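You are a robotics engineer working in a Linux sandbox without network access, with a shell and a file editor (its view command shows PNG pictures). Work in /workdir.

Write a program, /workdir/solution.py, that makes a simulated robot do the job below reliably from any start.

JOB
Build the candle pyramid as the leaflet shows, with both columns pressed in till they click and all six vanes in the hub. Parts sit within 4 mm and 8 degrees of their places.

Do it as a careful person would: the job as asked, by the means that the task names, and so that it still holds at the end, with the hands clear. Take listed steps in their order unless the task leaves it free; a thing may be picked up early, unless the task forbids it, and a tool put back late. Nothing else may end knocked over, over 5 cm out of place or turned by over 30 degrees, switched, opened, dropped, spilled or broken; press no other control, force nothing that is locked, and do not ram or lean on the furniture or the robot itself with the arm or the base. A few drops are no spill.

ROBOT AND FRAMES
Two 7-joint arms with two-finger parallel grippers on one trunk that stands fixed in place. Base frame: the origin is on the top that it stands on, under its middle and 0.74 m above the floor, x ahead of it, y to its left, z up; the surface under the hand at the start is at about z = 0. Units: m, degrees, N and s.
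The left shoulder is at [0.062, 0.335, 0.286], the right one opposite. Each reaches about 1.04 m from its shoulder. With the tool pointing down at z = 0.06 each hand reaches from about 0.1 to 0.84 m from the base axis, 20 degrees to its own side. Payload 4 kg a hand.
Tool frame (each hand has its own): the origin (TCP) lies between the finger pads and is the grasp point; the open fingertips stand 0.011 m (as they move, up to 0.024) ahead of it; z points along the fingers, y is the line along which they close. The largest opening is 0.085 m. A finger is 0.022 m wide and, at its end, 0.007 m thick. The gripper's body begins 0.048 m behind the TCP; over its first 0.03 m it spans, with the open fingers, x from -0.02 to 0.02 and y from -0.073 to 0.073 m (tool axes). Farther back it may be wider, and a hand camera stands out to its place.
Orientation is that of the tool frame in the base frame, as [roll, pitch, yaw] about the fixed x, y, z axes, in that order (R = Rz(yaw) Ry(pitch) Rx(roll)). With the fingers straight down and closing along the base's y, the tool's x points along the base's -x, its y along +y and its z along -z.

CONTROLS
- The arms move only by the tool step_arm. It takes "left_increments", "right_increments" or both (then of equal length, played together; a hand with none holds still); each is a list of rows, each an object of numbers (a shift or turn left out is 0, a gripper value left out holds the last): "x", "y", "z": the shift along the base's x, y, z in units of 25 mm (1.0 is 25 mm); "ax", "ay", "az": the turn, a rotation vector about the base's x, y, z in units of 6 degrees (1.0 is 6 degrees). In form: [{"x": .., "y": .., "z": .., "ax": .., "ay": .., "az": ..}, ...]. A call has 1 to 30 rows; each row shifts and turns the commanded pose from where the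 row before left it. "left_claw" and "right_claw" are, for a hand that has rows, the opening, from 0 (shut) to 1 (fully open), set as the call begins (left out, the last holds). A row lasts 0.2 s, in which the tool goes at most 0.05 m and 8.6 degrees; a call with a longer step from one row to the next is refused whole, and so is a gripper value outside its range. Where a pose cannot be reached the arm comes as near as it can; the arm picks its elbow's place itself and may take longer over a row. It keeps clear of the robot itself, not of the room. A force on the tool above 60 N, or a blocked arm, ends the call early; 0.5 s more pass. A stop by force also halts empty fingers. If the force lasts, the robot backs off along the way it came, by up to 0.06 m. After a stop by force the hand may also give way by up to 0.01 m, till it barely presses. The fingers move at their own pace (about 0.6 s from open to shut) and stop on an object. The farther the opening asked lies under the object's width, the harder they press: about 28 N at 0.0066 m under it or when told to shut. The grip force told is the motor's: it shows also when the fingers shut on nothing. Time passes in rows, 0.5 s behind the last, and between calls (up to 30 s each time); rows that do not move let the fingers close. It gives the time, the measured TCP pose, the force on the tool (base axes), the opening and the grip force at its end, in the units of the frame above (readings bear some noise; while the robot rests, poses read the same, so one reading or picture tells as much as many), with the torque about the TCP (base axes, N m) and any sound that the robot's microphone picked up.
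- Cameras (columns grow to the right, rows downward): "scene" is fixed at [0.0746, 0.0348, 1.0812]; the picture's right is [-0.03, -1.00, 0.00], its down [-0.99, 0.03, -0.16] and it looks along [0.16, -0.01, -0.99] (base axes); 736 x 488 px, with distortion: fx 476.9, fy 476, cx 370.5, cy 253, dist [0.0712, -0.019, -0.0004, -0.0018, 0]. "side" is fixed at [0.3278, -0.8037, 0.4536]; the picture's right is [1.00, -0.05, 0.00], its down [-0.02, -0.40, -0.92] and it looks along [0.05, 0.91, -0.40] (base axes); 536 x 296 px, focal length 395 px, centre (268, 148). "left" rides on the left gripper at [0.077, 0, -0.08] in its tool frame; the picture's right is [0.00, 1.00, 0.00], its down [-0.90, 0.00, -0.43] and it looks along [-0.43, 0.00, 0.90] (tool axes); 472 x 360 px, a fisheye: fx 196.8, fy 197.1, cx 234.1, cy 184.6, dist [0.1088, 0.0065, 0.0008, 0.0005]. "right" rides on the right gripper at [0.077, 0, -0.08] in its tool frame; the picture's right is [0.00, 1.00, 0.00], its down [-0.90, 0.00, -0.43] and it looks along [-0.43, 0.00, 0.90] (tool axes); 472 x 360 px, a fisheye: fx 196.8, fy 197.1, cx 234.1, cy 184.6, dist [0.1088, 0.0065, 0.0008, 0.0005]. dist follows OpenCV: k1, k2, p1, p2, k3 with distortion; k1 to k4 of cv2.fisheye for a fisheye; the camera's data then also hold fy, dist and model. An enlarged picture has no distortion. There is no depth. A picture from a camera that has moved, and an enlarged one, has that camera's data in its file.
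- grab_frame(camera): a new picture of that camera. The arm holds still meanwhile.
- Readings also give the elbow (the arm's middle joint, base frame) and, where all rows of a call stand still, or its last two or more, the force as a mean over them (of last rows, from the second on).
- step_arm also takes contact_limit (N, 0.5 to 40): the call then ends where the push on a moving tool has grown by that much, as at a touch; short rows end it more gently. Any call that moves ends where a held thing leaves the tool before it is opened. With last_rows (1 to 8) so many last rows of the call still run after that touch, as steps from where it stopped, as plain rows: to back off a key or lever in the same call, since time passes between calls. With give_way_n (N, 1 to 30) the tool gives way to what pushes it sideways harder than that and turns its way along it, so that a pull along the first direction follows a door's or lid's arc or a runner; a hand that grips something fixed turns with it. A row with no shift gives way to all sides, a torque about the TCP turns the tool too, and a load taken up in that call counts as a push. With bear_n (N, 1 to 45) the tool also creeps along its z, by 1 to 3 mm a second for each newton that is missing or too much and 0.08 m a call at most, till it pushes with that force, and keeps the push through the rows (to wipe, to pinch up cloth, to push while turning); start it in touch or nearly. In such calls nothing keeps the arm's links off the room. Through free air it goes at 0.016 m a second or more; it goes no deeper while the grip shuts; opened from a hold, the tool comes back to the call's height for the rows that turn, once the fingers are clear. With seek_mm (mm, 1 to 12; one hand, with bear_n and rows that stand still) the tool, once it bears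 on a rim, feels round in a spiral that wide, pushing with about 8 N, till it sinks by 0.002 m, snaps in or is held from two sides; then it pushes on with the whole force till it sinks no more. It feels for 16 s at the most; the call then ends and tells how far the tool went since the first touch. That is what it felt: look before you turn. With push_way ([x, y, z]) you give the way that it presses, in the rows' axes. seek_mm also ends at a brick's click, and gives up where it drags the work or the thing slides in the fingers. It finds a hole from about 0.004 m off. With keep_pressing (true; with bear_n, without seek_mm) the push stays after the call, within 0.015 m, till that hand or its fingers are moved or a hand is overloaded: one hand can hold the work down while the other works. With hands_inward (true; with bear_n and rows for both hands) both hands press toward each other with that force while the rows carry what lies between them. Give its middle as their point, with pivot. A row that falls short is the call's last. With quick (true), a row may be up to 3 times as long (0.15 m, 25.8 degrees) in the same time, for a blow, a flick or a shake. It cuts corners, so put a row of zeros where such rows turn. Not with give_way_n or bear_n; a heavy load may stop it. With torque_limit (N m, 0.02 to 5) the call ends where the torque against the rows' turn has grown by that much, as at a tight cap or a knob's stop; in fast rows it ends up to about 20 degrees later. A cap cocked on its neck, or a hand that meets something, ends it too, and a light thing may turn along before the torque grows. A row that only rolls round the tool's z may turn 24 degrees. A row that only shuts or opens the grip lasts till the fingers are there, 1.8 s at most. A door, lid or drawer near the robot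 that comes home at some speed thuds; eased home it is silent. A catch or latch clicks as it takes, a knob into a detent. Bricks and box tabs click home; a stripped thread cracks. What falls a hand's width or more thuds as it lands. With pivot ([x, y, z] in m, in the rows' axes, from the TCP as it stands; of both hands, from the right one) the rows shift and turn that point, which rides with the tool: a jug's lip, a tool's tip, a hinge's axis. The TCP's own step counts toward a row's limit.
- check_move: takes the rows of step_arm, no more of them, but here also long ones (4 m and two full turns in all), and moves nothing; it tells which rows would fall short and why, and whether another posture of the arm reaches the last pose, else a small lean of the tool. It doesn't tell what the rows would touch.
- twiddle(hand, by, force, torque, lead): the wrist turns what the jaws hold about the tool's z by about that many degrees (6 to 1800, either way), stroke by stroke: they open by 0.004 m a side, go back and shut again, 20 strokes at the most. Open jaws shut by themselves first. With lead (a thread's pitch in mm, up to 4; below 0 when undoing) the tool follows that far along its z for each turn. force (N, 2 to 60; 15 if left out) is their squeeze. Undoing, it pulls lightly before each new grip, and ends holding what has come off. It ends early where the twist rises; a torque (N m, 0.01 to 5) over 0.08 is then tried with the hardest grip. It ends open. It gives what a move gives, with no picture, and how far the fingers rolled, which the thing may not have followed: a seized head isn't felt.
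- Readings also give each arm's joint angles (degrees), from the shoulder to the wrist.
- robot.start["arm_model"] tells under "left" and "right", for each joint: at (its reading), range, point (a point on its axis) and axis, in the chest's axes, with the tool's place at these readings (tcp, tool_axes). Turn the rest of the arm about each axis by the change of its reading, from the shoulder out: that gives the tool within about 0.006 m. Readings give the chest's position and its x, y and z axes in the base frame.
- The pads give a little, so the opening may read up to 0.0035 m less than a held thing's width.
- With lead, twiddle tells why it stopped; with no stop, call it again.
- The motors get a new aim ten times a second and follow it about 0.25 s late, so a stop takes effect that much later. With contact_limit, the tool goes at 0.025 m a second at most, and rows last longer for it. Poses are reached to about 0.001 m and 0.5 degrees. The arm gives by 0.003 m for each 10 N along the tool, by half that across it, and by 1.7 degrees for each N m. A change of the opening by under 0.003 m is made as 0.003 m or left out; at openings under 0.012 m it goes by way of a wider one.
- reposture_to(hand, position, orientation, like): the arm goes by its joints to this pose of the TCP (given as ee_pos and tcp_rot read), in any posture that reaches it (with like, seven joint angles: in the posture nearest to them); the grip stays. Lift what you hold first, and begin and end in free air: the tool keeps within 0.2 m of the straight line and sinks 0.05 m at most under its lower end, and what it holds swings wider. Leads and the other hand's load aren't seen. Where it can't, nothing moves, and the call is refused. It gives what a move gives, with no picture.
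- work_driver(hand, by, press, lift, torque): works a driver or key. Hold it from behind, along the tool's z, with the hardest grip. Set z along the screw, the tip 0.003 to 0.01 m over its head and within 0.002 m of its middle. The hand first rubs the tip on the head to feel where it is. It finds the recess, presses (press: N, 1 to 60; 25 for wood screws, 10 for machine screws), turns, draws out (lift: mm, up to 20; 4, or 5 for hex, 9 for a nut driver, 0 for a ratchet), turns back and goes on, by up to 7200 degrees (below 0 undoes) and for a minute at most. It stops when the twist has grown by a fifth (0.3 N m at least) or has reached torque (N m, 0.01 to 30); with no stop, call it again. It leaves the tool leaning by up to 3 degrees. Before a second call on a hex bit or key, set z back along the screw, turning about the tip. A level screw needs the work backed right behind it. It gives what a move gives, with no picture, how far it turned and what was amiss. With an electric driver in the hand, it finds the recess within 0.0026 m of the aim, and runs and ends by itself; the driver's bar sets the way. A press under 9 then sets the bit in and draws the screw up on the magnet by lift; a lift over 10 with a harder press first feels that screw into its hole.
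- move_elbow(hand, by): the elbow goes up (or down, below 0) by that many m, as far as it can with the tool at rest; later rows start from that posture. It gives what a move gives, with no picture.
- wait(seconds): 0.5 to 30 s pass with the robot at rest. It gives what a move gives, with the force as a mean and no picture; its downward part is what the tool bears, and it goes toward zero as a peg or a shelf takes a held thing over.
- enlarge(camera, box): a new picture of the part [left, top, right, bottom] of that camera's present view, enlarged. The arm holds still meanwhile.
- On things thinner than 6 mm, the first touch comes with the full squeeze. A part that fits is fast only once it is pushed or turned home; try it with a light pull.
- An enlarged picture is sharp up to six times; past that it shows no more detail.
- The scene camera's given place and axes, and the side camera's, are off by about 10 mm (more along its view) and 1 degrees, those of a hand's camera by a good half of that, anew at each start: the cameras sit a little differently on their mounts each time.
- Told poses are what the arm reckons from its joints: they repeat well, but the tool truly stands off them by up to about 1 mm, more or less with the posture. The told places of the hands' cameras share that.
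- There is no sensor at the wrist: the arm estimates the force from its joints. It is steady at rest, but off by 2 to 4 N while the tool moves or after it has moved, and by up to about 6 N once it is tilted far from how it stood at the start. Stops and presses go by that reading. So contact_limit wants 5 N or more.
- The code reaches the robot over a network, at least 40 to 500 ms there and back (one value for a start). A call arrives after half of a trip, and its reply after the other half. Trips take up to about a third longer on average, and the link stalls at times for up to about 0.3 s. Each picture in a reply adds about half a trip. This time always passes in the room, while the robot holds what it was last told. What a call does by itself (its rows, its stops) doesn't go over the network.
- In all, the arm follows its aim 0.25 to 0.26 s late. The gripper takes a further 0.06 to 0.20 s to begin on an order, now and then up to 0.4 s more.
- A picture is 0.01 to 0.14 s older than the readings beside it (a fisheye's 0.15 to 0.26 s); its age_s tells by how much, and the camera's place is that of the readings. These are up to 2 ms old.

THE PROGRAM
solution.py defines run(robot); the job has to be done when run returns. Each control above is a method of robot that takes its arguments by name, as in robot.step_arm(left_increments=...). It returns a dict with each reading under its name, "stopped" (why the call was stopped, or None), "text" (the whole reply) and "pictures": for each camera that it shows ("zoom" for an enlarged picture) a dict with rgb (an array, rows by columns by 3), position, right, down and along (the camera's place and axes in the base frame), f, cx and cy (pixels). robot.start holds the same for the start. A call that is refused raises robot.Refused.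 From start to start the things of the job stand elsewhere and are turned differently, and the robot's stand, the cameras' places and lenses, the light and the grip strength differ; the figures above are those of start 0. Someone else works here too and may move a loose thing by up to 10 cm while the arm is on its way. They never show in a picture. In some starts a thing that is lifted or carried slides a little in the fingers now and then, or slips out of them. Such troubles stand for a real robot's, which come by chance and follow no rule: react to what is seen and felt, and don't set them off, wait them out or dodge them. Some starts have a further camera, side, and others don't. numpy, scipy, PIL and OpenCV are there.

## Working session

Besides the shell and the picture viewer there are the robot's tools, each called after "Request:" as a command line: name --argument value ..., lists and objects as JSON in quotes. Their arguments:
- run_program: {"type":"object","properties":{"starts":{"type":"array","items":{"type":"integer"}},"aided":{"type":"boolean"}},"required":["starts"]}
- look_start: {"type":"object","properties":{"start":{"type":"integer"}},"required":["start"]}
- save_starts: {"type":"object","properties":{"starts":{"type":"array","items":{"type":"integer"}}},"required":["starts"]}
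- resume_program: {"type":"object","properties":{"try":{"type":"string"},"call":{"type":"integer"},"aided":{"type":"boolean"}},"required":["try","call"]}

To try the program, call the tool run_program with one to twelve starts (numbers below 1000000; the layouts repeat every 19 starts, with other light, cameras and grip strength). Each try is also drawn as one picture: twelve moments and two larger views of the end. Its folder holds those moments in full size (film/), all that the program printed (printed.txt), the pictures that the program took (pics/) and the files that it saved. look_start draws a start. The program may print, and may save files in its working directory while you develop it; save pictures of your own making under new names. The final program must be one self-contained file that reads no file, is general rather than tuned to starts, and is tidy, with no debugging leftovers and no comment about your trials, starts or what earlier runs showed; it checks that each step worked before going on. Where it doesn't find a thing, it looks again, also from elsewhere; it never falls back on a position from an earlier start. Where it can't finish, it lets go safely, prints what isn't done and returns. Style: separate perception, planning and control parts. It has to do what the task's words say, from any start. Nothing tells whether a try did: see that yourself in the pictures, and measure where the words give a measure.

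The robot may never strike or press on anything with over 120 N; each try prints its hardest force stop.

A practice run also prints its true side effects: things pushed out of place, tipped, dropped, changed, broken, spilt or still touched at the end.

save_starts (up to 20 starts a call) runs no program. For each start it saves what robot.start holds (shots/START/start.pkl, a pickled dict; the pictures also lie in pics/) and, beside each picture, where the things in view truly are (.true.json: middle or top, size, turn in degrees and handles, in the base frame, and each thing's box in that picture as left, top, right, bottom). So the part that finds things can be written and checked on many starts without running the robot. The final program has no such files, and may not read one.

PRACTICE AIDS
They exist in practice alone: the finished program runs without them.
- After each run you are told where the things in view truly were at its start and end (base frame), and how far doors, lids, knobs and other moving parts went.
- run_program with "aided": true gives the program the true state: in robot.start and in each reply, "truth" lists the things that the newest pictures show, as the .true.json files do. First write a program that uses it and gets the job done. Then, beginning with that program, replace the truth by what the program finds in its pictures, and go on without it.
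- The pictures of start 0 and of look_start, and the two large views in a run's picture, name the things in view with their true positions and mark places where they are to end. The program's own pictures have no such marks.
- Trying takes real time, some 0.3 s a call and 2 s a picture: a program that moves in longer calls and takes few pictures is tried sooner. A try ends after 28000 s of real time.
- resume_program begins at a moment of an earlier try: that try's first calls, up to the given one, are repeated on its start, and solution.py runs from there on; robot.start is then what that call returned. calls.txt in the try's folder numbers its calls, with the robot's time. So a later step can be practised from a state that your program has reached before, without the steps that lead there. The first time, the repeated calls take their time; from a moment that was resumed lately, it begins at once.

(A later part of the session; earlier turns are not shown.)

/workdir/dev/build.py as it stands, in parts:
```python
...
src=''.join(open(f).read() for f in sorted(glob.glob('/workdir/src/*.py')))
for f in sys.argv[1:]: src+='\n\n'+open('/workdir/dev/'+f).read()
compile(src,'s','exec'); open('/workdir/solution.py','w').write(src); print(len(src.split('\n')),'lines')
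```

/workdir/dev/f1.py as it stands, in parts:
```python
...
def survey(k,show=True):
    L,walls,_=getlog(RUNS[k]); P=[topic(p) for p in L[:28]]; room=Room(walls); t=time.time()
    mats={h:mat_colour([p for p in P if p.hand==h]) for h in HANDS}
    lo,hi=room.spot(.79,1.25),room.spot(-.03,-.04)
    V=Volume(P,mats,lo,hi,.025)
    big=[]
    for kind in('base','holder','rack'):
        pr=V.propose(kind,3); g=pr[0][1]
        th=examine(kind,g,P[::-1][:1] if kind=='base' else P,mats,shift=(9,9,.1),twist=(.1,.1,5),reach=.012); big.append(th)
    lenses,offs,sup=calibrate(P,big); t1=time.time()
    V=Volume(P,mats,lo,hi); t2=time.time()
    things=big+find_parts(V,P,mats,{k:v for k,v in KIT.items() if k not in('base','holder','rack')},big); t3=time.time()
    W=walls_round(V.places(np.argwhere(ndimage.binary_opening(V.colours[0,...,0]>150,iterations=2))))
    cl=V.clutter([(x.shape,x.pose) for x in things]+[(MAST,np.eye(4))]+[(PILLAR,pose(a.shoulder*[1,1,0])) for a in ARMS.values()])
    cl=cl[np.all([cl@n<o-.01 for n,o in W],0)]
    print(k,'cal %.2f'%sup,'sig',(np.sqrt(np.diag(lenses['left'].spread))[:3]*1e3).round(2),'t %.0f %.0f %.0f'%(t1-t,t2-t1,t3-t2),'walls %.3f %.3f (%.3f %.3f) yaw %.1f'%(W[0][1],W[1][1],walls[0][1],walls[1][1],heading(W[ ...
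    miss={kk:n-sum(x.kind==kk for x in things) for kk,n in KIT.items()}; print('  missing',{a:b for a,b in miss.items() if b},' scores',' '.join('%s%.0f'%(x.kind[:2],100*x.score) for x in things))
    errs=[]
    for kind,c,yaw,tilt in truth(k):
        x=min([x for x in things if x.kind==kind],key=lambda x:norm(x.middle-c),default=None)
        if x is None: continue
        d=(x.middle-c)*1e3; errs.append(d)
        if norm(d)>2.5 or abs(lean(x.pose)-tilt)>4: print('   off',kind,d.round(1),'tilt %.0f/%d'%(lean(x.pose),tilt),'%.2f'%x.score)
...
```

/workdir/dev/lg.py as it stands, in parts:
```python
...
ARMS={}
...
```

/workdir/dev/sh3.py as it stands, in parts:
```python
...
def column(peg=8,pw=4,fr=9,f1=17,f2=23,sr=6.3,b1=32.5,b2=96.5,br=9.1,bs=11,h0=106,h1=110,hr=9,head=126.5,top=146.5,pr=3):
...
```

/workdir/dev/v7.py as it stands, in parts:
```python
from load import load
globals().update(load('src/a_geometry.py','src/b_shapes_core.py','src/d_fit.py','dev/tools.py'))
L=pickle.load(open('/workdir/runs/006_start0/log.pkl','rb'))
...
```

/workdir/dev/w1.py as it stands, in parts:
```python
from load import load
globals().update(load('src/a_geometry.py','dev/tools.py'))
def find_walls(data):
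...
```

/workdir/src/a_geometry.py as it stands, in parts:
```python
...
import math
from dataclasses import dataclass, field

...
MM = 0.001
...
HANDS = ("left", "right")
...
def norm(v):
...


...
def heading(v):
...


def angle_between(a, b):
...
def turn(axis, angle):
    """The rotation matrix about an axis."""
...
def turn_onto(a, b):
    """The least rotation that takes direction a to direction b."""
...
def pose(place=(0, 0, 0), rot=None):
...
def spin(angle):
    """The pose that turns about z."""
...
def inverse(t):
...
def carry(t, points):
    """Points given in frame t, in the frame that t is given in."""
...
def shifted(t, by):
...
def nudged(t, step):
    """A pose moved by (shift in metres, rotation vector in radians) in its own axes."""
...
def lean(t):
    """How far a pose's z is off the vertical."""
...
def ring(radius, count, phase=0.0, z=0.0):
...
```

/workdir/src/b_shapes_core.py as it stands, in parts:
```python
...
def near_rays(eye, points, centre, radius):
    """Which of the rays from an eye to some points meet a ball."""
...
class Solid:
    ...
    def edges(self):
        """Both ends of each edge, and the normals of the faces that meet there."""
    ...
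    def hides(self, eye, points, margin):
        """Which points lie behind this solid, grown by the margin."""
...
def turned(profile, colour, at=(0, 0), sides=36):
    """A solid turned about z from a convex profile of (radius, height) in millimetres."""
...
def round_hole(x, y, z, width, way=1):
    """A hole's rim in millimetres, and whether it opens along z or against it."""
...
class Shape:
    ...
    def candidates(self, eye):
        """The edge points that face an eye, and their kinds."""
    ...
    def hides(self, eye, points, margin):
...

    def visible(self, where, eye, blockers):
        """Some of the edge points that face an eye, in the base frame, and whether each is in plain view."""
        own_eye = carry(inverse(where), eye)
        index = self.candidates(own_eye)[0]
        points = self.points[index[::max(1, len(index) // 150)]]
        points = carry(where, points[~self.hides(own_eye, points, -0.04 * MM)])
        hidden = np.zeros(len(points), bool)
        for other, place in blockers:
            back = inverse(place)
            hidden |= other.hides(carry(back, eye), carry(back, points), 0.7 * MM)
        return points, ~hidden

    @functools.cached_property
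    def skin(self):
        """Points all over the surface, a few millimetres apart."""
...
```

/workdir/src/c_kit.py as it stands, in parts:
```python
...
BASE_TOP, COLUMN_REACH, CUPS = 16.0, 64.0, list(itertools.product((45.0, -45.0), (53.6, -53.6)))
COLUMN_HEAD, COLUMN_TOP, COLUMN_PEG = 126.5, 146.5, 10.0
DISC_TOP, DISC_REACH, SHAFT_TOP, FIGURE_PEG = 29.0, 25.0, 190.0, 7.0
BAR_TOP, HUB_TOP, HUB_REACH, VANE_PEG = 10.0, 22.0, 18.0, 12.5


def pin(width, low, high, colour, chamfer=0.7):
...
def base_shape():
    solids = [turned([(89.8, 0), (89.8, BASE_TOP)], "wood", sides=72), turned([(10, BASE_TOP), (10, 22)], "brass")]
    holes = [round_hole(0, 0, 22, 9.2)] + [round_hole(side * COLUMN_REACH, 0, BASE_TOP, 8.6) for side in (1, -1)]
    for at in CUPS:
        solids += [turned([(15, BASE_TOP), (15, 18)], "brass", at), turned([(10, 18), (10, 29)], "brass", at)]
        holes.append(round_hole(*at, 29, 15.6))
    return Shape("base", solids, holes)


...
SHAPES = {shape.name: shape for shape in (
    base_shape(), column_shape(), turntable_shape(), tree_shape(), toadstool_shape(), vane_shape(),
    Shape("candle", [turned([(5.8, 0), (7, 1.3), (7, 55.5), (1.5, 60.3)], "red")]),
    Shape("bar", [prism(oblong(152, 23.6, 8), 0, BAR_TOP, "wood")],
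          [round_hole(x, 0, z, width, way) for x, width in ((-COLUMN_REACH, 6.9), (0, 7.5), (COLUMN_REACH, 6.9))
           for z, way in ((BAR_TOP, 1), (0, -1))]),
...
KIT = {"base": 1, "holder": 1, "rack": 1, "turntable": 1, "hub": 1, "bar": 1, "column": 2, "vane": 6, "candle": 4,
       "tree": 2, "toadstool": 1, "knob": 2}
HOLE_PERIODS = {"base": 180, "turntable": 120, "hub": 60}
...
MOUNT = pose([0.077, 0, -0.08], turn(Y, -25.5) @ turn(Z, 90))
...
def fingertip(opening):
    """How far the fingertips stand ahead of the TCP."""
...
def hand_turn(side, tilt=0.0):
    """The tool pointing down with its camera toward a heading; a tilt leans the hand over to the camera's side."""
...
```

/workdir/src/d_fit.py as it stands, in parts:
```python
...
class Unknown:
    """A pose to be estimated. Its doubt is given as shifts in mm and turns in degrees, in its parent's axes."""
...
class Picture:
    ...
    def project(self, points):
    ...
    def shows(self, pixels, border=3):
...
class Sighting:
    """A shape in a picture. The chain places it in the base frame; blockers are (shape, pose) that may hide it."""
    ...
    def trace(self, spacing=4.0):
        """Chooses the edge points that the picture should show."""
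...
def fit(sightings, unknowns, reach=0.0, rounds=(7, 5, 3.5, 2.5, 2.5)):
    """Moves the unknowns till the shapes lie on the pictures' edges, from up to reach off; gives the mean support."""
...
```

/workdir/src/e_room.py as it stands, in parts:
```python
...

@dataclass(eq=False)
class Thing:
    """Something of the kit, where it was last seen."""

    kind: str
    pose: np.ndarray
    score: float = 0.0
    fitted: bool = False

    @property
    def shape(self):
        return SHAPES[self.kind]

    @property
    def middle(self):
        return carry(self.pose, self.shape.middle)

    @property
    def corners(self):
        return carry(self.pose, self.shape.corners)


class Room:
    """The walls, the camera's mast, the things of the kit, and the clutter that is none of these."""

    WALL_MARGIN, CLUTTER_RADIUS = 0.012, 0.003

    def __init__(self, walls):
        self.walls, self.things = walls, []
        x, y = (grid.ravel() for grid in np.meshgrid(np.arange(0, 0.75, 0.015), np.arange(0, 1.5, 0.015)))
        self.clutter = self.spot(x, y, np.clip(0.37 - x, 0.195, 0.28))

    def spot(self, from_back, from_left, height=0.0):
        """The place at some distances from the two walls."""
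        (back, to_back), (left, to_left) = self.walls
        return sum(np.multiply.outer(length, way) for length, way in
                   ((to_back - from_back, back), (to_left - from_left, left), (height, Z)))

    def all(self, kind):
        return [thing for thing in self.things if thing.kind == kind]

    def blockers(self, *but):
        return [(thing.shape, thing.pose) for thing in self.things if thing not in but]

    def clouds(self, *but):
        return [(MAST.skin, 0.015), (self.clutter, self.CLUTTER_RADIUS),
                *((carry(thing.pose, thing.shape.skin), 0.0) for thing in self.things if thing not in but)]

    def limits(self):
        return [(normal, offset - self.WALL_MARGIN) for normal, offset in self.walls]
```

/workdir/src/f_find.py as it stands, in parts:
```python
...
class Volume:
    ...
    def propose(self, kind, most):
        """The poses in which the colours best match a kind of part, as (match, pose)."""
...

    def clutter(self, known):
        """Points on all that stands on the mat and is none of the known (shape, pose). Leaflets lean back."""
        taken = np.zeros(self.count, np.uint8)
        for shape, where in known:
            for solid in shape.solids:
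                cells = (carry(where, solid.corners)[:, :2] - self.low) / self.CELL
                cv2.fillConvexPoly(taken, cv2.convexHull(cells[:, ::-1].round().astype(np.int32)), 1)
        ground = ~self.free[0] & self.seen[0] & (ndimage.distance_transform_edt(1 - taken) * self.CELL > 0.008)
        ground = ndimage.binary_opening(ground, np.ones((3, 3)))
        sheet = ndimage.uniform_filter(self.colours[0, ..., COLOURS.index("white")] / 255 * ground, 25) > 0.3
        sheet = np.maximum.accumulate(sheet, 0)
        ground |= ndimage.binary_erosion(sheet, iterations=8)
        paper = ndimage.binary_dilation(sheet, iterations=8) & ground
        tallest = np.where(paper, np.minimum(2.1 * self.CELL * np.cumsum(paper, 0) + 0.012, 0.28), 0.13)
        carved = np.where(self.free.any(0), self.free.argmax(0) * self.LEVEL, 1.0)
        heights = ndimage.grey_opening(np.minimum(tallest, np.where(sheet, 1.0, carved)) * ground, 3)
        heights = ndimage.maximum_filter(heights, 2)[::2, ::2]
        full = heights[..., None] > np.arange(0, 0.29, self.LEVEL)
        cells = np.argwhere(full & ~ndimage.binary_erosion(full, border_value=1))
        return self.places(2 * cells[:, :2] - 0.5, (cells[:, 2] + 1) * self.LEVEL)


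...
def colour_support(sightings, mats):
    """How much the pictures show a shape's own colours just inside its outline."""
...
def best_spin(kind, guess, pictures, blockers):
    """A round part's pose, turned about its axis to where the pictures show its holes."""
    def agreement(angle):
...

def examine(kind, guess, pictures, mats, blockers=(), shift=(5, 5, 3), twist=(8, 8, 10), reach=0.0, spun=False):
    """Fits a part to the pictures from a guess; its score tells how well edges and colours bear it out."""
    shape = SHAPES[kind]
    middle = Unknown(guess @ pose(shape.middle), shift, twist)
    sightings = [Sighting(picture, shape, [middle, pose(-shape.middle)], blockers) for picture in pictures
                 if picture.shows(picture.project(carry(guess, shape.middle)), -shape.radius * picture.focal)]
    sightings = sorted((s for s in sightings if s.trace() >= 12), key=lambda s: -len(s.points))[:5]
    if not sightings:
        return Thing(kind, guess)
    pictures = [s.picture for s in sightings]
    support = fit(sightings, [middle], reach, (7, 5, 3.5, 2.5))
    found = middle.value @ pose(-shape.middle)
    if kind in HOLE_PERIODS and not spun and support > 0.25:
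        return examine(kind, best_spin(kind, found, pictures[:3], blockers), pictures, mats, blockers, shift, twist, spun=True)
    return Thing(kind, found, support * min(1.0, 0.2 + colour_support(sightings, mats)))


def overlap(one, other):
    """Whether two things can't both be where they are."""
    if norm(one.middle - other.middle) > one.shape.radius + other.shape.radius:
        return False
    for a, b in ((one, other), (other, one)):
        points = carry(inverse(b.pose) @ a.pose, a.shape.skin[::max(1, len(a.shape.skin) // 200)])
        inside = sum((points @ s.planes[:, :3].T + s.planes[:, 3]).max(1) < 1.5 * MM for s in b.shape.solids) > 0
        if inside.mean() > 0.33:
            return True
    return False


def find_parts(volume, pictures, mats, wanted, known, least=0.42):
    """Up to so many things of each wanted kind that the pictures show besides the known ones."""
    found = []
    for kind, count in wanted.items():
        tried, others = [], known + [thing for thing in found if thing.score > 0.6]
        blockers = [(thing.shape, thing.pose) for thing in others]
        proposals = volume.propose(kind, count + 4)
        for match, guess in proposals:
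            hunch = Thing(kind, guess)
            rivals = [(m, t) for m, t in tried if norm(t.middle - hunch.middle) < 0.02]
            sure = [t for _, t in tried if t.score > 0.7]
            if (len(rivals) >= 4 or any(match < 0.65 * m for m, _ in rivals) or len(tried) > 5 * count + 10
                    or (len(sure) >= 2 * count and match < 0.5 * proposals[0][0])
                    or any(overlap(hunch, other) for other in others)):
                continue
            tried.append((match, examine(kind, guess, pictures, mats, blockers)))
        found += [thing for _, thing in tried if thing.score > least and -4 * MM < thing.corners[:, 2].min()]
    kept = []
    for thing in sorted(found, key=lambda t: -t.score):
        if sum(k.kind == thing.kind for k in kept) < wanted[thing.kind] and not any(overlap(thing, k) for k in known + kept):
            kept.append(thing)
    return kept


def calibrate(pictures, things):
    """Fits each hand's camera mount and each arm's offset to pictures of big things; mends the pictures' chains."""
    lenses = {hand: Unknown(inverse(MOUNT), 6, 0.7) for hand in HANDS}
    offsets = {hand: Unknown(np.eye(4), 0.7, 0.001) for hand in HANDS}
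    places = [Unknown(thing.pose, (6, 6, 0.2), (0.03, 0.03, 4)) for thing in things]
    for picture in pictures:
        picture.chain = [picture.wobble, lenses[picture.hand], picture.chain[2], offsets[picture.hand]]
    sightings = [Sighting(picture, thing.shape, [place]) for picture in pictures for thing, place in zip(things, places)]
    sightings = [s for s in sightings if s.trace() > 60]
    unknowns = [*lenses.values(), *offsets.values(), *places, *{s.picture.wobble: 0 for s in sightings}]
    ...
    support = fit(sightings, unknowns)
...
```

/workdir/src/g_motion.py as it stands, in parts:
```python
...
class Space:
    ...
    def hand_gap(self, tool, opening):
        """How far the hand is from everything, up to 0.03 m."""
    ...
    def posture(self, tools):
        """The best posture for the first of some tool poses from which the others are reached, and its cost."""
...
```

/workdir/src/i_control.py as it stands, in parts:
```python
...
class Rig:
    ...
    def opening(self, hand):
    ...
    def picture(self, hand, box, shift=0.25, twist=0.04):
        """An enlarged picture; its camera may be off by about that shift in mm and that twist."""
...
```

View /workdir/view/a.png

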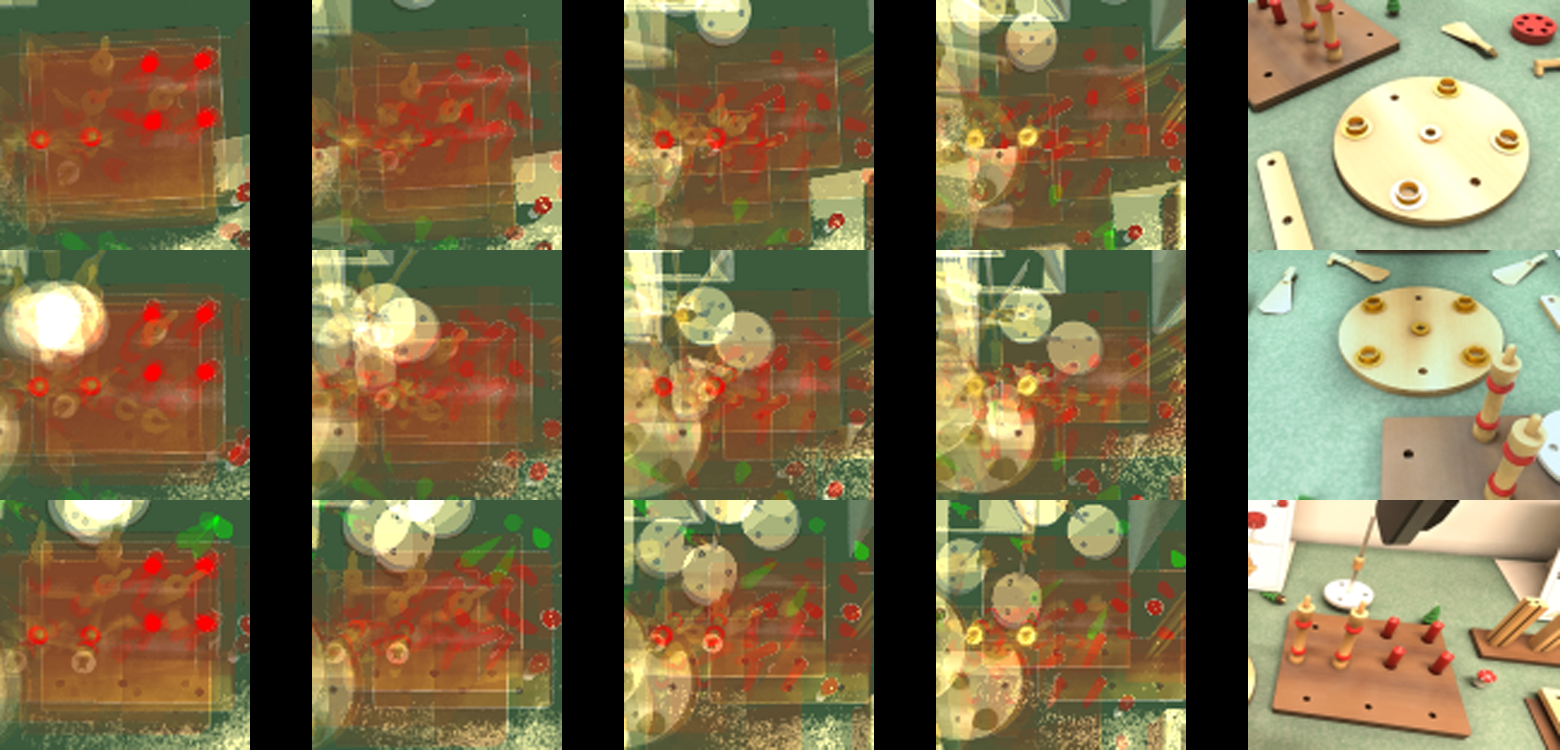

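```bash
cd /workdir && cat > dev/ed.py <<'E'
def sub(f,a,b):
    f='/workdir/'+f; s=open(f).read(); assert s.count(a)==1,(f,s.count(a),a); open(f,'w').write(s.replace(a,b))
def cut(f,a,b,new):
    """replace from the start of a up to (not including) b"""
    f='/workdir/'+f; s=open(f).read(); i=s.index(a); j=s.index(b,i) if b else len(s); open(f,'w').write(s[:i]+new+s[j:])
E
cd dev && python3 - <<'E'
from ed import *
f='src/f_find.py'
cut(f,'def examine(','def overlap(','''def best_shift(sightings, middle, reach):
    """The shift of a thing, of up to reach along each axis, at which all pictures agree best with its edges."""
    steps = [np.arange(-(length // 0.002), length // 0.002 + 1) * 0.002 for length in reach]
    shifts = np.stack(np.meshgrid(*steps), -1).reshape(-1, 3)
    scores = sum(s.agreement(s.picture.project(middle + shifts) - s.picture.project(middle)) * len(s.points)
                 for s in sightings)
    return shifts[scores.argmax()]


def examine(kind, guess, pictures, mats, blockers=(), reach=(7, 7, 9), twist=(8, 8, 10), spun=False):
    """Fits a part to pictures from afar, from a guess that is off by up to reach in mm and by about the twist.

    Its score tells how well edges and colours bear it out.
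    """
    shape, middle = SHAPES[kind], carry(guess, SHAPES[kind].middle)
    sightings = [Sighting(picture, shape, [guess], blockers) for picture in pictures
                 if picture.shows(picture.project(middle), -shape.radius * picture.focal)]
    sightings = sorted((s for s in sightings if s.trace() >= 12), key=lambda s: -len(s.points))[:6]
    if not sightings:
        return Thing(kind, guess)
    guess, pictures = shifted(guess, best_shift(sightings, middle, np.array(reach) * MM)), [s.picture for s in sightings]
    place = Unknown(guess @ pose(shape.middle), np.array(reach) / 2, twist)
    sightings = [Sighting(picture, shape, [place, pose(-shape.middle)], blockers) for picture in pictures]
    support = fit(sightings, [place], rounds=(6, 4.5, 3.5, 2.5))
    found = place.value @ pose(-shape.middle)
    if kind in HOLE_PERIODS and not spun and support > 0.25:
        return examine(kind, best_spin(kind, found, pictures[:3], blockers), pictures, mats, blockers, reach, twist, True)
    return Thing(kind, found, support * min(1.0, 0.2 + colour_support(sightings, mats)))


def levelled(thing):
    """The pose of a thing stood upright on the mat, if it nearly is so; else None."""
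    if thing.kind != "vane" and lean(thing.pose) < (25 if thing.kind == "knob" else 9) and thing.pose[2, 3] < 0.004:
        rot = turn_onto(thing.pose[:3, 2], Z) @ thing.pose[:3, :3]
        return pose((thing.middle - rot @ thing.shape.middle) * [1, 1, 0], rot)
    return None


def polish(thing, pictures, mats, blockers):
    """Tries turned guesses for a thing that fits poorly, and stands one that nearly stands on the mat upright."""
    chance = np.random.default_rng(0)
    for _ in range(10):
        if thing.score < 0.68:
            about = thing.pose @ pose(thing.shape.middle)
            step = np.concatenate([np.zeros(3), chance.normal(0, min(0.25, 0.007 / thing.shape.radius), 3)])
            guess = nudged(about, step) @ pose(-thing.shape.middle)
            thing = max(thing, examine(thing.kind, guess, pictures, mats, blockers), key=lambda t: t.score)
    guess = levelled(thing)
    if guess is not None:
        standing = examine(thing.kind, guess, pictures, mats, blockers, (4, 4, 0.2), (0.1, 0.1, 5))
        if standing.score > 0.9 * thing.score:
            return standing
    return thing


''')
cut(f,'def find_parts(','def calibrate(','''def best_of(things, wanted, known):
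    """The best things, up to so many of each wanted kind, that stand neither in each other nor in the known ones."""
    kept = []
    for thing in sorted(things, key=lambda t: -t.score):
        if (sum(k.kind == thing.kind for k in kept) < wanted[thing.kind] and thing.corners[:, 2].min() > -4 * MM
                and not any(overlap(thing, k) for k in known + kept)):
            kept.append(thing)
    return kept


def find_parts(volume, pictures, mats, wanted, known):
    """Up to so many things of each wanted kind that the pictures show besides the known ones."""
    found = []
    for kind, count in wanted.items():
        tried, others = [], known + [thing for thing in found if thing.score > 0.6]
        blockers = [(thing.shape, thing.pose) for thing in others]
        proposals = volume.propose(kind, count + 4)
        for match, guess in proposals:
            hunch = Thing(kind, guess)
            rivals = [(m, t) for m, t in tried if norm(t.middle - hunch.middle) < 0.02]
            sure = [t for _, t in tried if t.score > 0.7]
            if (len(rivals) >= 4 or any(match < 0.65 * m for m, _ in rivals) or len(tried) > 5 * count + 10
                    or (len(sure) >= 2 * count and match < 0.5 * proposals[0][0])
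                    or any(overlap(hunch, other) for other in others)):
                continue
            tried.append((match, examine(kind, guess, pictures, mats, blockers)))
        found += [thing for _, thing in tried if thing.score > 0.25]
    found = best_of(found, wanted, known)
    found = [polish(thing, pictures, mats, [(t.shape, t.pose) for t in known + found if t is not thing]) for thing in found]
    return best_of([thing for thing in found if thing.score > 0.45], wanted, known)


''')
sub(f,'''    def clutter(self, known):
        """Points on all that stands on the mat and is none of the known (shape, pose). Leaflets lean back."""
''','''    def clutter(self, known, walls):
        """Points on all that stands on the mat and is none of the known (shape, pose). Leaflets lean on the back wall."""
        places = self.places(np.argwhere(np.ones(self.count))).reshape(*self.count, 3)
        from_back, from_left = (offset - places @ normal for normal, offset in walls)
''')
sub(f,'sheet = np.maximum.accumulate(sheet, 0)','sheet = np.maximum.accumulate(sheet & (from_back < 0.24), 0)')
sub(f,'''        full = heights[..., None] > np.arange(0, 0.29, self.LEVEL)
        cells = np.argwhere(full & ~ndimage.binary_erosion(full, border_value=1))
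''','''        full = heights[..., None] > np.arange(0, 0.29, self.LEVEL)
        inside = (np.minimum(from_back, from_left) > 0.012)[::2, ::2, None]
        cells = np.argwhere(full & ~ndimage.binary_erosion(full, border_value=1) & inside)
''')
sub('dev/f1.py',"for a in ARMS.values()])\n","for a in ARMS.values()],W)\n")
sub('dev/f1.py',"mats,shift=(9,9,.1),twist=(.1,.1,5),reach=.012)","mats,reach=(14,14,.2),twist=(.1,.1,5))")
E
(python3 f1.py 2 6 5 8 > /tmp/o1; cp ../view/a.png ../view/b.png) & python3 f1.py 10 11 16 18 > /tmp/o2; wait; cat /tmp/o1 /tmp/o2
```

```text
2 cal 0.90 sig [0.29 0.28 0.58] t 27 2 18 walls 0.746 0.445 (0.747 0.431) yaw 0.0 clutter 20566 MB 295
  missing {}  scores ba57 ho56 ra33 ca98 hu97 ca97 ca95 va95 ba94 kn93 va92 va92 ca91 kn91 va91 va89 va87 co86 tu86 to83 co81 tr75 tr67
6 cal 0.90 sig [0.32 0.25 0.58] t 21 3 17 walls 0.745 0.445 (0.754 0.440) yaw 0.0 clutter 21082 MB 303
  missing {}  scores ba38 ho35 ra39 ba98 hu97 ca96 ca95 va94 kn94 ca94 va92 va92 va91 ca91 kn90 to89 va89 tr86 va84 tu84 co81 co78 tr73
5 cal 0.90 sig [0.28 0.27 0.58] t 6 2 21 walls 0.745 0.743 (0.753 0.750) yaw 0.0 clutter 20032 MB 304
  missing {}  scores ba86 ho36 ra50 ba96 ca96 va95 hu94 ca94 va94 va94 ca93 va92 va92 tu91 va90 kn90 to88 ca85 co83 kn82 co80 tr66 tr63
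   off candle [-0.3 -0.7 -3.8] tilt 0/0 0.85
8 cal 0.91 sig [0.29 0.27 0.59] t 8 3 19 walls 0.697 0.594 (0.674 0.602) yaw 0.0 clutter 27314 MB 309
  missing {}  scores ba5 ho43 ra20 ca96 ca96 hu95 ca94 va93 va92 va92 tu92 ba91 kn90 ca90 va89 va87 va85 kn83 to83 co80 co80 tr70 tr61
10 cal 0.91 sig [0.3  0.26 0.56] t 27 2 19 walls 0.746 0.545 (0.765 0.525) yaw 0.0 clutter 21801 MB 294
  missing {}  scores ba89 ho18 ra41 ba98 ca96 ca96 va94 ca94 to93 ca93 va92 va92 va91 tu90 kn90 va88 hu88 kn85 va82 co81 co79 tr74 tr63
11 cal 0.87 sig [0.31 0.29 0.59] t 21 3 26 walls 0.697 0.594 (0.716 0.587) yaw 0.0 clutter 24310 MB 304
  missing {}  scores ba64 ho15 ra36 ca96 kn96 ca96 va94 va93 ba93 ca92 va91 va91 va88 va86 tu86 ca84 hu84 co80 kn80 to79 co78 tr74 tr70
   off candle [-0.  -1.4 -3.8] tilt 0/0 0.84
16 cal 0.88 sig [0.31 0.29 0.57] t 12 2 22 walls 0.697 0.493 (0.693 0.451) yaw 0.0 clutter 22014 MB 307
  missing {}  scores ba62 ho28 ra38 ca97 ca96 ca95 ca93 va93 hu91 va90 va89 kn88 to88 co86 ba86 tu85 kn83 va81 co81 va80 va79 tr77 tr70
18 cal 0.90 sig [0.3  0.27 0.58] t 6 2 21 walls 0.747 0.544 (0.759 0.554) yaw 0.0 clutter 19142 MB 308
  missing {}  scores ba39 ho56 ra36 tu94 ca93 to93 ca93 va92 va92 ba92 ca91 va91 hu90 va90 kn90 va88 va86 ca84 kn84 co83 co80 tr73 tr67
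   off candle [ 0.2 -0.5 -3.8] tilt 0/0 0.84
```

```bash
cd /workdir/dev && python3 - <<'E'
from ed import *
sub('src/b_shapes_core.py','''    def visible(self, where, eye, blockers):
        """Some of the edge points that face an eye, in the base frame, and whether each is in plain view."""
        own_eye = carry(inverse(where), eye)
        index = self.candidates(own_eye)[0]
        points = self.points[index[::max(1, len(index) // 150)]]
        points = carry(where, points[~self.hides(own_eye, points, -0.04 * MM)])
        hidden = np.zeros(len(points), bool)
        for other, place in blockers:
            back = inverse(place)
            hidden |= other.hides(carry(back, eye), carry(back, points), 0.7 * MM)
        return points, ~hidden
''','''    def holds(self, points, margin):
        """Which points lie inside the shape, grown by the margin."""
        return np.any([(points @ s.planes[:, :3].T + s.planes[:, 3]).max(1) < margin for s in self.solids], 0)

    def visible(self, where, eye, blockers, centre, radius):
        """The share of the edges near a centre that face an eye and are in its plain view."""
        back = inverse(where)
        points = self.points[self.candidates(carry(back, eye))[0]]
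        points = points[norm(points - carry(back, centre)) < radius]
        points = points[::max(1, len(points) // 80)]
        points = carry(where, points[~self.hides(carry(back, eye), points, -0.04 * MM)])
        hidden = np.zeros(len(points), bool)
        for other, place in blockers:
            if len(near_rays(eye, centre[None], carry(place, other.middle), other.radius + radius)):
                back = inverse(place)
                hidden |= other.hides(carry(back, eye), carry(back, points), 0.7 * MM)
        return (~hidden).sum() / max(len(points), 1)
''')
f='src/f_find.py'
sub(f,'''        inside = sum((points @ s.planes[:, :3].T + s.planes[:, 3]).max(1) < 1.5 * MM for s in b.shape.solids) > 0
        if inside.mean() > 0.33:''','''        if b.shape.holds(points, 1.5 * MM).mean() > 0.33:''')
sub(f,'''    if guess is not None:
        standing''','''    if guess is not None and not any(shape.holds(carry(inverse(at), guess[None, :3, 3]), MM) for shape, at in blockers):
        standing''')
f='src/e_room.py'
cut(f,'@dataclass(eq=False)\nclass Thing','    @property\n    def shape','''LOST, LOOSE, HELD, FITTED = "lost", "loose", "held", "fitted"


@dataclass(eq=False)
class Thing:
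    """Something of the kit, where it was last seen. A fitted part moves with its carrier."""

    kind: str
    pose: np.ndarray = None
    score: float = 0.0
    state: str = LOST
    carrier: "Thing" = None

''')
sub(f,'''        self.walls, self.things = walls, []
''','''        self.walls, self.kit = walls, [Thing(kind) for kind, count in KIT.items() for _ in range(count)]
''')
cut(f,'    def all(self, kind):','    def blockers','''    @property
    def things(self):
        """All that is known to stand somewhere."""
        return [thing for thing in self.kit if thing.state in (LOOSE, FITTED)]

    def all(self, *kinds):
        return [thing for thing in self.kit if thing.kind in kinds]

    def move(self, thing, where):
        for rider in self.kit:
            if rider.carrier is thing:
                self.move(rider, where @ inverse(thing.pose) @ rider.pose)
        thing.pose = where

    def enter(self, found):
        """Takes a thing that was found for the nearest lost one of its kind."""
        lost = [thing for thing in self.all(found.kind) if thing.state == LOST]
        thing = min(lost, key=lambda t: math.inf if t.pose is None else norm(t.middle - found.middle))
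        if thing.kind == "base" and thing.pose is not None and thing.pose[:3, 0] @ found.pose[:3, 0] < 0:
            found.pose = found.pose @ spin(180)
        self.move(thing, found.pose)
        thing.state, thing.score = LOOSE, found.score
        return thing

    def sweep(self, thing):
        """Forgets the clutter that a thing had been taken for."""
        near = cKDTree(carry(thing.pose, thing.shape.skin)[:, :2]).query(self.clutter[:, :2], distance_upper_bound=0.012)[0]
        self.clutter = self.clutter[np.isinf(near) | (self.clutter[:, 2] > thing.corners[:, 2].max() + 0.03)]

''')
sub(f,'WALL_MARGIN, CLUTTER_RADIUS = 0.012, 0.003','WALL_MARGIN, CLUTTER_RADIUS = 0.01, 0.002')
E
cat > ../src/h_grasp.py <<'E'


# ======================================================================================================================
# Planning 2: seats, grasps and views
# ======================================================================================================================

SPINS = {"vane": (0,), "bar": (0, 180)}
ANY_SPIN = range(0, 360, 15)


@dataclass(eq=False)
class Seat:
    """Where a part of one of some kinds belongs on its carrier, and how deep it goes in, in metres."""

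    kinds: tuple
    carrier: Thing
    place: np.ndarray
    depth: float
    spins: tuple = ANY_SPIN
    part: Thing = None

    @property
    def pose(self):
        return self.carrier.pose @ self.place

    @property
    def guides(self):
        """The things that tell where the seat is."""
        return [self.carrier]

    @property
    def stages(self):
        """The seats that a part passes on its way in, this one last."""
        return [self]

    def mouths(self):
        """The points where the part and the carrier first meet."""
        return carry(self.pose, MOUTHS[self.kinds[0]] * MM)

    def goals(self):
        return [self.pose @ spin(angle) for angle in self.spins]

    def nearest(self, where):
        """The seated pose that a part comes to from some pose with the least turning."""
        if self.kinds[0] in SPINS:
            return max(self.goals(), key=lambda goal: goal[:3, 0] @ where[:3, 0])
        return pose(self.pose[:3, 3], turn_onto(where[:3, 2], self.pose[:3, 2]) @ where[:3, :3])


@dataclass(eq=False)
class BarSeat(Seat):
    """The cross bar goes over the shaft first, and then over the pins of both columns."""

    columns: list = None
    turntable: Thing = None
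    on_shaft: bool = False

    @property
    def pose(self):
        a, b = (carry(column.pose, COLUMN_HEAD * MM * Z) for column in self.columns)
        middle = carry(self.turntable.pose, SHAFT_TOP * MM * Z) - self.depth * Z if self.on_shaft else (a + b) / 2
        return pose(middle, turn(Z, heading(a - b)))

    @property
    def guides(self):
        return [*self.columns, self.turntable]

    @property
    def stages(self):
        return [replace(self, depth=0.012, on_shaft=True), self]

    def mouths(self):
        return carry(self.pose, self.depth * Z + np.outer([0] if self.on_shaft else [-1, 1], COLUMN_REACH * MM * X))


MOUTHS = {kind: np.array([[0, 0, height]]) for kind, height in (
    ("column", 0), ("turntable", BEARING_DEPTH), ("tree", FIGURE_PEG), ("candle", CUP_DEPTH), ("knob", KNOB_DEPTH),
    ("hub", HUB_DEPTH), ("vane", 0))}


def leaflet_steps(room):
    """The seats of the pyramid, step by step as the leaflet numbers them."""
    (base,), (turntable,), (hub,), columns = (room.all(kind) for kind in ("base", "turntable", "hub", "column"))

    def seats(kinds, carriers, places, depth, **more):
        return [Seat(kinds, carrier, pose(np.array(place[:3]) * MM, turn(Z, sum(place[3:]))), depth * MM, **more)
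                for carrier in carriers for place in places]

    return [seats(("column",), [base], [(side * COLUMN_REACH, 0, BASE_TOP) for side in (1, -1)], COLUMN_PEG),
            seats(("turntable",), [base], [(0, 0, BEARING_TOP - BEARING_DEPTH)], BEARING_DEPTH, spins=range(30, 360, 60)),
            seats(("tree", "toadstool"), [turntable], ring(DISC_REACH, 3, z=DISC_TOP - FIGURE_PEG), FIGURE_PEG),
            seats(("candle",), [base], [(*at, CUP_TOP - CUP_DEPTH) for at in CUPS], CUP_DEPTH),
            [BarSeat(("bar",), base, None, (COLUMN_TOP - COLUMN_HEAD) * MM, SPINS["bar"], None, columns, turntable)],
            seats(("knob",), columns, [(0, 0, COLUMN_TOP - KNOB_DEPTH)], KNOB_DEPTH),
            seats(("hub",), [turntable], [(0, 0, SHAFT_TOP - HUB_DEPTH)], HUB_DEPTH),
            seats(("vane",), [hub], [(*at, 60 * k) for k, at in enumerate(ring(HUB_REACH, 6, z=HUB_TOP))], VANE_PEG,
                  spins=SPINS["vane"])]


@dataclass(eq=False)
class Grasp:
    """The tool's pose in a part's frame, with the part's width there."""

    tool: np.ndarray
    width: float
    cost: float

    @property
    def release(self):
        return max(self.width + 0.007, 0.015)


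def grasps(point, width, bites, tilts, side=0.0, cost=0.0):
    """Grasps whose fingertips pass a point by some bites in mm, at some tilts; the first of each is liked best."""
    return [Grasp(pose(np.array(point) * MM, hand_turn(side, tilt)) @ pose((bite * MM - fingertip(width * MM)) * Z),
                  width * MM, cost + 0.8 * abs(tilt - tilts[0]) + 6 * (bites[0] - bite) ** 0.7)
            for bite in bites for tilt in tilts]


GRASPS = {
    "column": grasps((0, 0, 113), 18, (3, 0), (0, 20, -20, 45)),
    "turntable": grasps((0, 0, 165), 6, (5,), (0, 20, -20)) + grasps((0, 0, 96), 14, (4, 0), (45, 60), cost=60),
    "tree": grasps((0, 0, 17), 21.2, (4, 2.5, 1), (25, 35, 45, 55, -30)),
    "toadstool": grasps((0, 0, 27.5), 21.2, (6, 3, 1), (25, 35, 45, 55, -30)),
    "candle": grasps((0, 0, 40), 14, (6, 0, -2), (0, 15, -15, 30, 45)),
    "bar": grasps((0, 0, 5), 23.6, (3.2,), (0,)) + grasps((0, 0, 5), 23.6, (1,), (12, -12), cost=40),
    "knob": grasps((0, 0, 7.6), 18.8, (4.5, 2.5), (0, 15, -15, 30)),
    "hub": grasps((0, 0, 11), 55.6, (6, 2, -2), (0, 15, -15, 30, 45)),
    "vane": [grasp for side, cost in ((180, 0), (0, 30))
             for grasp in grasps((11.5, 0, 4.6), 7.9, (3, 2, 1), (0, 10, -10), side, cost)]}


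@dataclass(eq=False)
class Plan:
    """How a part is taken: by which hand, with which tool pose in the part's frame, and with which opening."""

    part: Thing
    hand: str
    grasp: Grasp
    tool: np.ndarray
    grip: np.ndarray
    opening: float
    cost: float
    seat: Seat = None


def backed(tool, distance):
    return tool @ pose(-distance * Z)


def pick_path(part, tool):
    """Tool poses from where the fingers are clear of a part to where they grasp it."""
    clear = 0.05 - carry(inverse(tool), part.corners)[:, 2].min()
    return [backed(tool, distance) for distance in (max(clear, 0.045), 0.02, 0.007, 0)]


def seat_path(seat, goal, grip):
    """Tool poses from well above a seat to where the held part sits in it."""
    entry = seat.stages[0].pose[2, 3] + seat.stages[0].depth - seat.pose[2, 3]
    return [shifted(goal @ inverse(grip), height * Z) for height in (entry + 0.07, entry + 0.03, entry, 0.007, 0)]


class Planner:
    """Chooses how to take parts and how to turn them at their seats. Spaces are given for each hand."""

    def __init__(self, spaces):
        self.spaces = spaces

    def closeness(self, path, opening):
        """A cost that grows as the hand comes near things on a path, without end where it would touch."""
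        cost = 0.0
        for tool, worth in zip(path[::-1], (0.5, 1, 1, 1, 1)):
            gap = self.spaces["left"].hand_gap(tool, opening)
            if gap < 0.9 * MM:
                return math.inf
            cost += worth * (0.06 / gap + 800 * max(0.0, 0.012 - gap))
        return cost

    def cheapest(self, hand, options):
        """The cheapest of some (cost, path, result) when the arm's posture is counted too, as (cost, result)."""
        best = math.inf, None
        for cost, path, result in sorted(options, key=lambda option: option[0]):
            if cost >= best[0]:
                break
            total = cost + self.spaces[hand].posture([path[0], path[-1]])[1]
            if total < best[0]:
                best = total, result
        return best

    def picks(self, part, grasp):
        """The ways to make a grasp, as (cost, path, (tool, grip, opening)). A lying vane rights itself a little."""
        up = part.pose[2, :3]
        level = heading(up) if lean(part.pose) > 20 else 0.0
        roll = math.degrees(math.atan2(up[1], up[2]))
        slants = {-np.clip(roll, -most, most) for most in (0, 7, 14)} if part.kind == "vane" else (0,)
        options = []
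        for angle, slant in itertools.product(SPINS.get(part.kind, np.array(ANY_SPIN) + level), slants):
            pads = pose(carry(grasp.tool, (fingertip(grasp.width) - 0.003) * Z))
            tool = spin(angle) @ pads @ pose(rot=turn(X, slant)) @ inverse(pads) @ grasp.tool
            world = part.pose @ tool
            tilt, slope = 180 - lean(world), math.degrees(math.asin(abs(world[2, 1])))
            if tilt < 72 and (slope < 16 or part.kind in SPINS or lean(part.pose) < 45):
                path = pick_path(part, world)
                for spare, cost in ((0.014, 0), (0.008, 12)):
                    cost += self.closeness(path, grasp.width + spare) + 0.3 * slope + 1.5 * abs(slant) + max(0, tilt - 45)
                    if cost < math.inf:
                        options.append((cost, path, (tool, inverse(spin(angle) @ grasp.tool), grasp.width + spare)))
        return options

    def landings(self, seats, grip, opening):
        """The ways to bring a held part to some seats, as (cost, path, (seat, goal))."""
        paths = [(seat_path(seat, goal, grip), (seat, goal)) for seat in seats for goal in seat.goals()]
        options = [(self.closeness(path, opening), path, result) for path, result in paths]
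        return [option for option in options if option[0] < math.inf]

    def transfer(self, part, seats):
        """The best plan to take a part straight to one of some seats; None if there is none."""
        best = None
        for grasp in sorted(GRASPS[part.kind], key=lambda g: g.cost):
            if best and grasp.cost > best.grasp.cost + min(40.0, best.cost - 80):
                break
            picks = self.picks(part, grasp)
            landings = picks and self.landings(seats, inverse(grasp.tool), grasp.release)
            for hand in HANDS if landings else ():
                (taking, pick), (landing, place) = self.cheapest(hand, picks), self.cheapest(hand, landings)
                if grasp.cost + taking + landing < (best.cost if best else math.inf):
                    best = Plan(part, hand, grasp, *pick, grasp.cost + taking + landing, place[0])
        return best


def view_pose(target, side, elevation, distance):
    """The tool pose whose camera looks at a target from a heading and an elevation, past the fingers."""
    rot = hand_turn(side, 64.5 + 16 - elevation)
    return pose(eye_at(target, side, elevation, distance) - rot @ MOUNT[:3, 3], rot)


def eye_at(target, side, elevation, distance):
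    return target + turn(Z, side) @ turn(Y, -elevation) @ X * distance


def views_about(side, elevation, distance, sides=(0, 20, -20, 45, -45, 75, -75)):
    """A view and those near it, as (heading, elevation, distance, cost)."""
    return [(side + a, elevation + b, distance + c, 0.7 * abs(a) + 1.5 * abs(b) + 300 * abs(c))
            for a in sides for b in (0, -12, 12) for c in (0, -0.05, 0.05)]


def watch_cost(eye, first_eye, mouths, shown, blockers):
    """How poorly an eye adds to a first one in seeing where some (shape, pose) meet at some points."""
    cost = 0.0
    for mouth in mouths:
        near = [entry for entry in shown if norm(carry(entry[1], entry[0].skin[::4]) - mouth).min() < 0.02]
        for shape, where in near:
            others = [*blockers, *(entry for entry in shown if entry[1] is not where)]
            cost += 240 * (1 - shape.visible(where, eye, others, mouth, 0.024)) ** 2 / len(near)
        across = abs(math.sin(math.radians(heading(eye - mouth) - heading(first_eye - mouth))))
        cost += 30 * (1 - across) + 3 * max(0.0, 50 - angle_between(eye - mouth, first_eye - mouth))
    return cost / len(mouths)


def watch_views(mouths, first_eye, shown, blockers, within_reach):
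    """Views of a joint for the free hand, as (heading, elevation, distance, cost)."""
    target, views = mouths.mean(0), []
    for side, elevation in itertools.product(range(0, 360, 20), (15, 27, 40, 55)):
        distances = [d for d in (0.23, 0.28, 0.34) if within_reach(view_pose(target, side, elevation, d))]
        if distances:
            cost = watch_cost(eye_at(target, side, elevation, distances[0]), first_eye, mouths, shown, blockers)
            views += [(side, elevation, d, cost + 0.5 * abs(elevation - 27) + 250 * (d - 0.23)) for d in distances]
    return views
E
python3 - <<'E'
import sys; sys.path.insert(0,'/workdir/dev')
from ed import *
sub('src/a_geometry.py','from dataclasses import dataclass, field','from dataclasses import dataclass, replace')
sub('src/c_kit.py','BAR_TOP, HUB_TOP, HUB_REACH, VANE_PEG = 10.0, 22.0, 18.0, 12.5\n','''BAR_TOP, HUB_TOP, HUB_REACH, VANE_PEG = 10.0, 22.0, 18.0, 12.5
BEARING_TOP, BEARING_DEPTH, CUP_TOP, CUP_DEPTH, KNOB_DEPTH, HUB_DEPTH = 22.0, 18.0, 29.0, 12.0, 10.0, 16.0
''')
s=open('/workdir/src/c_kit.py').read()
s=s.replace('turned([(10, BASE_TOP), (10, 22)], "brass")]','turned([(10, BASE_TOP), (10, BEARING_TOP)], "brass")]').replace('round_hole(0, 0, 22, 9.2)','round_hole(0, 0, BEARING_TOP, 9.2)').replace('(10, 18), (10, 29)]','(10, 18), (10, CUP_TOP)]').replace('round_hole(*at, 29, 15.6)','round_hole(*at, CUP_TOP, 15.6)')
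open('/workdir/src/c_kit.py','w').write(s)
E
```

```text
(no output)
```

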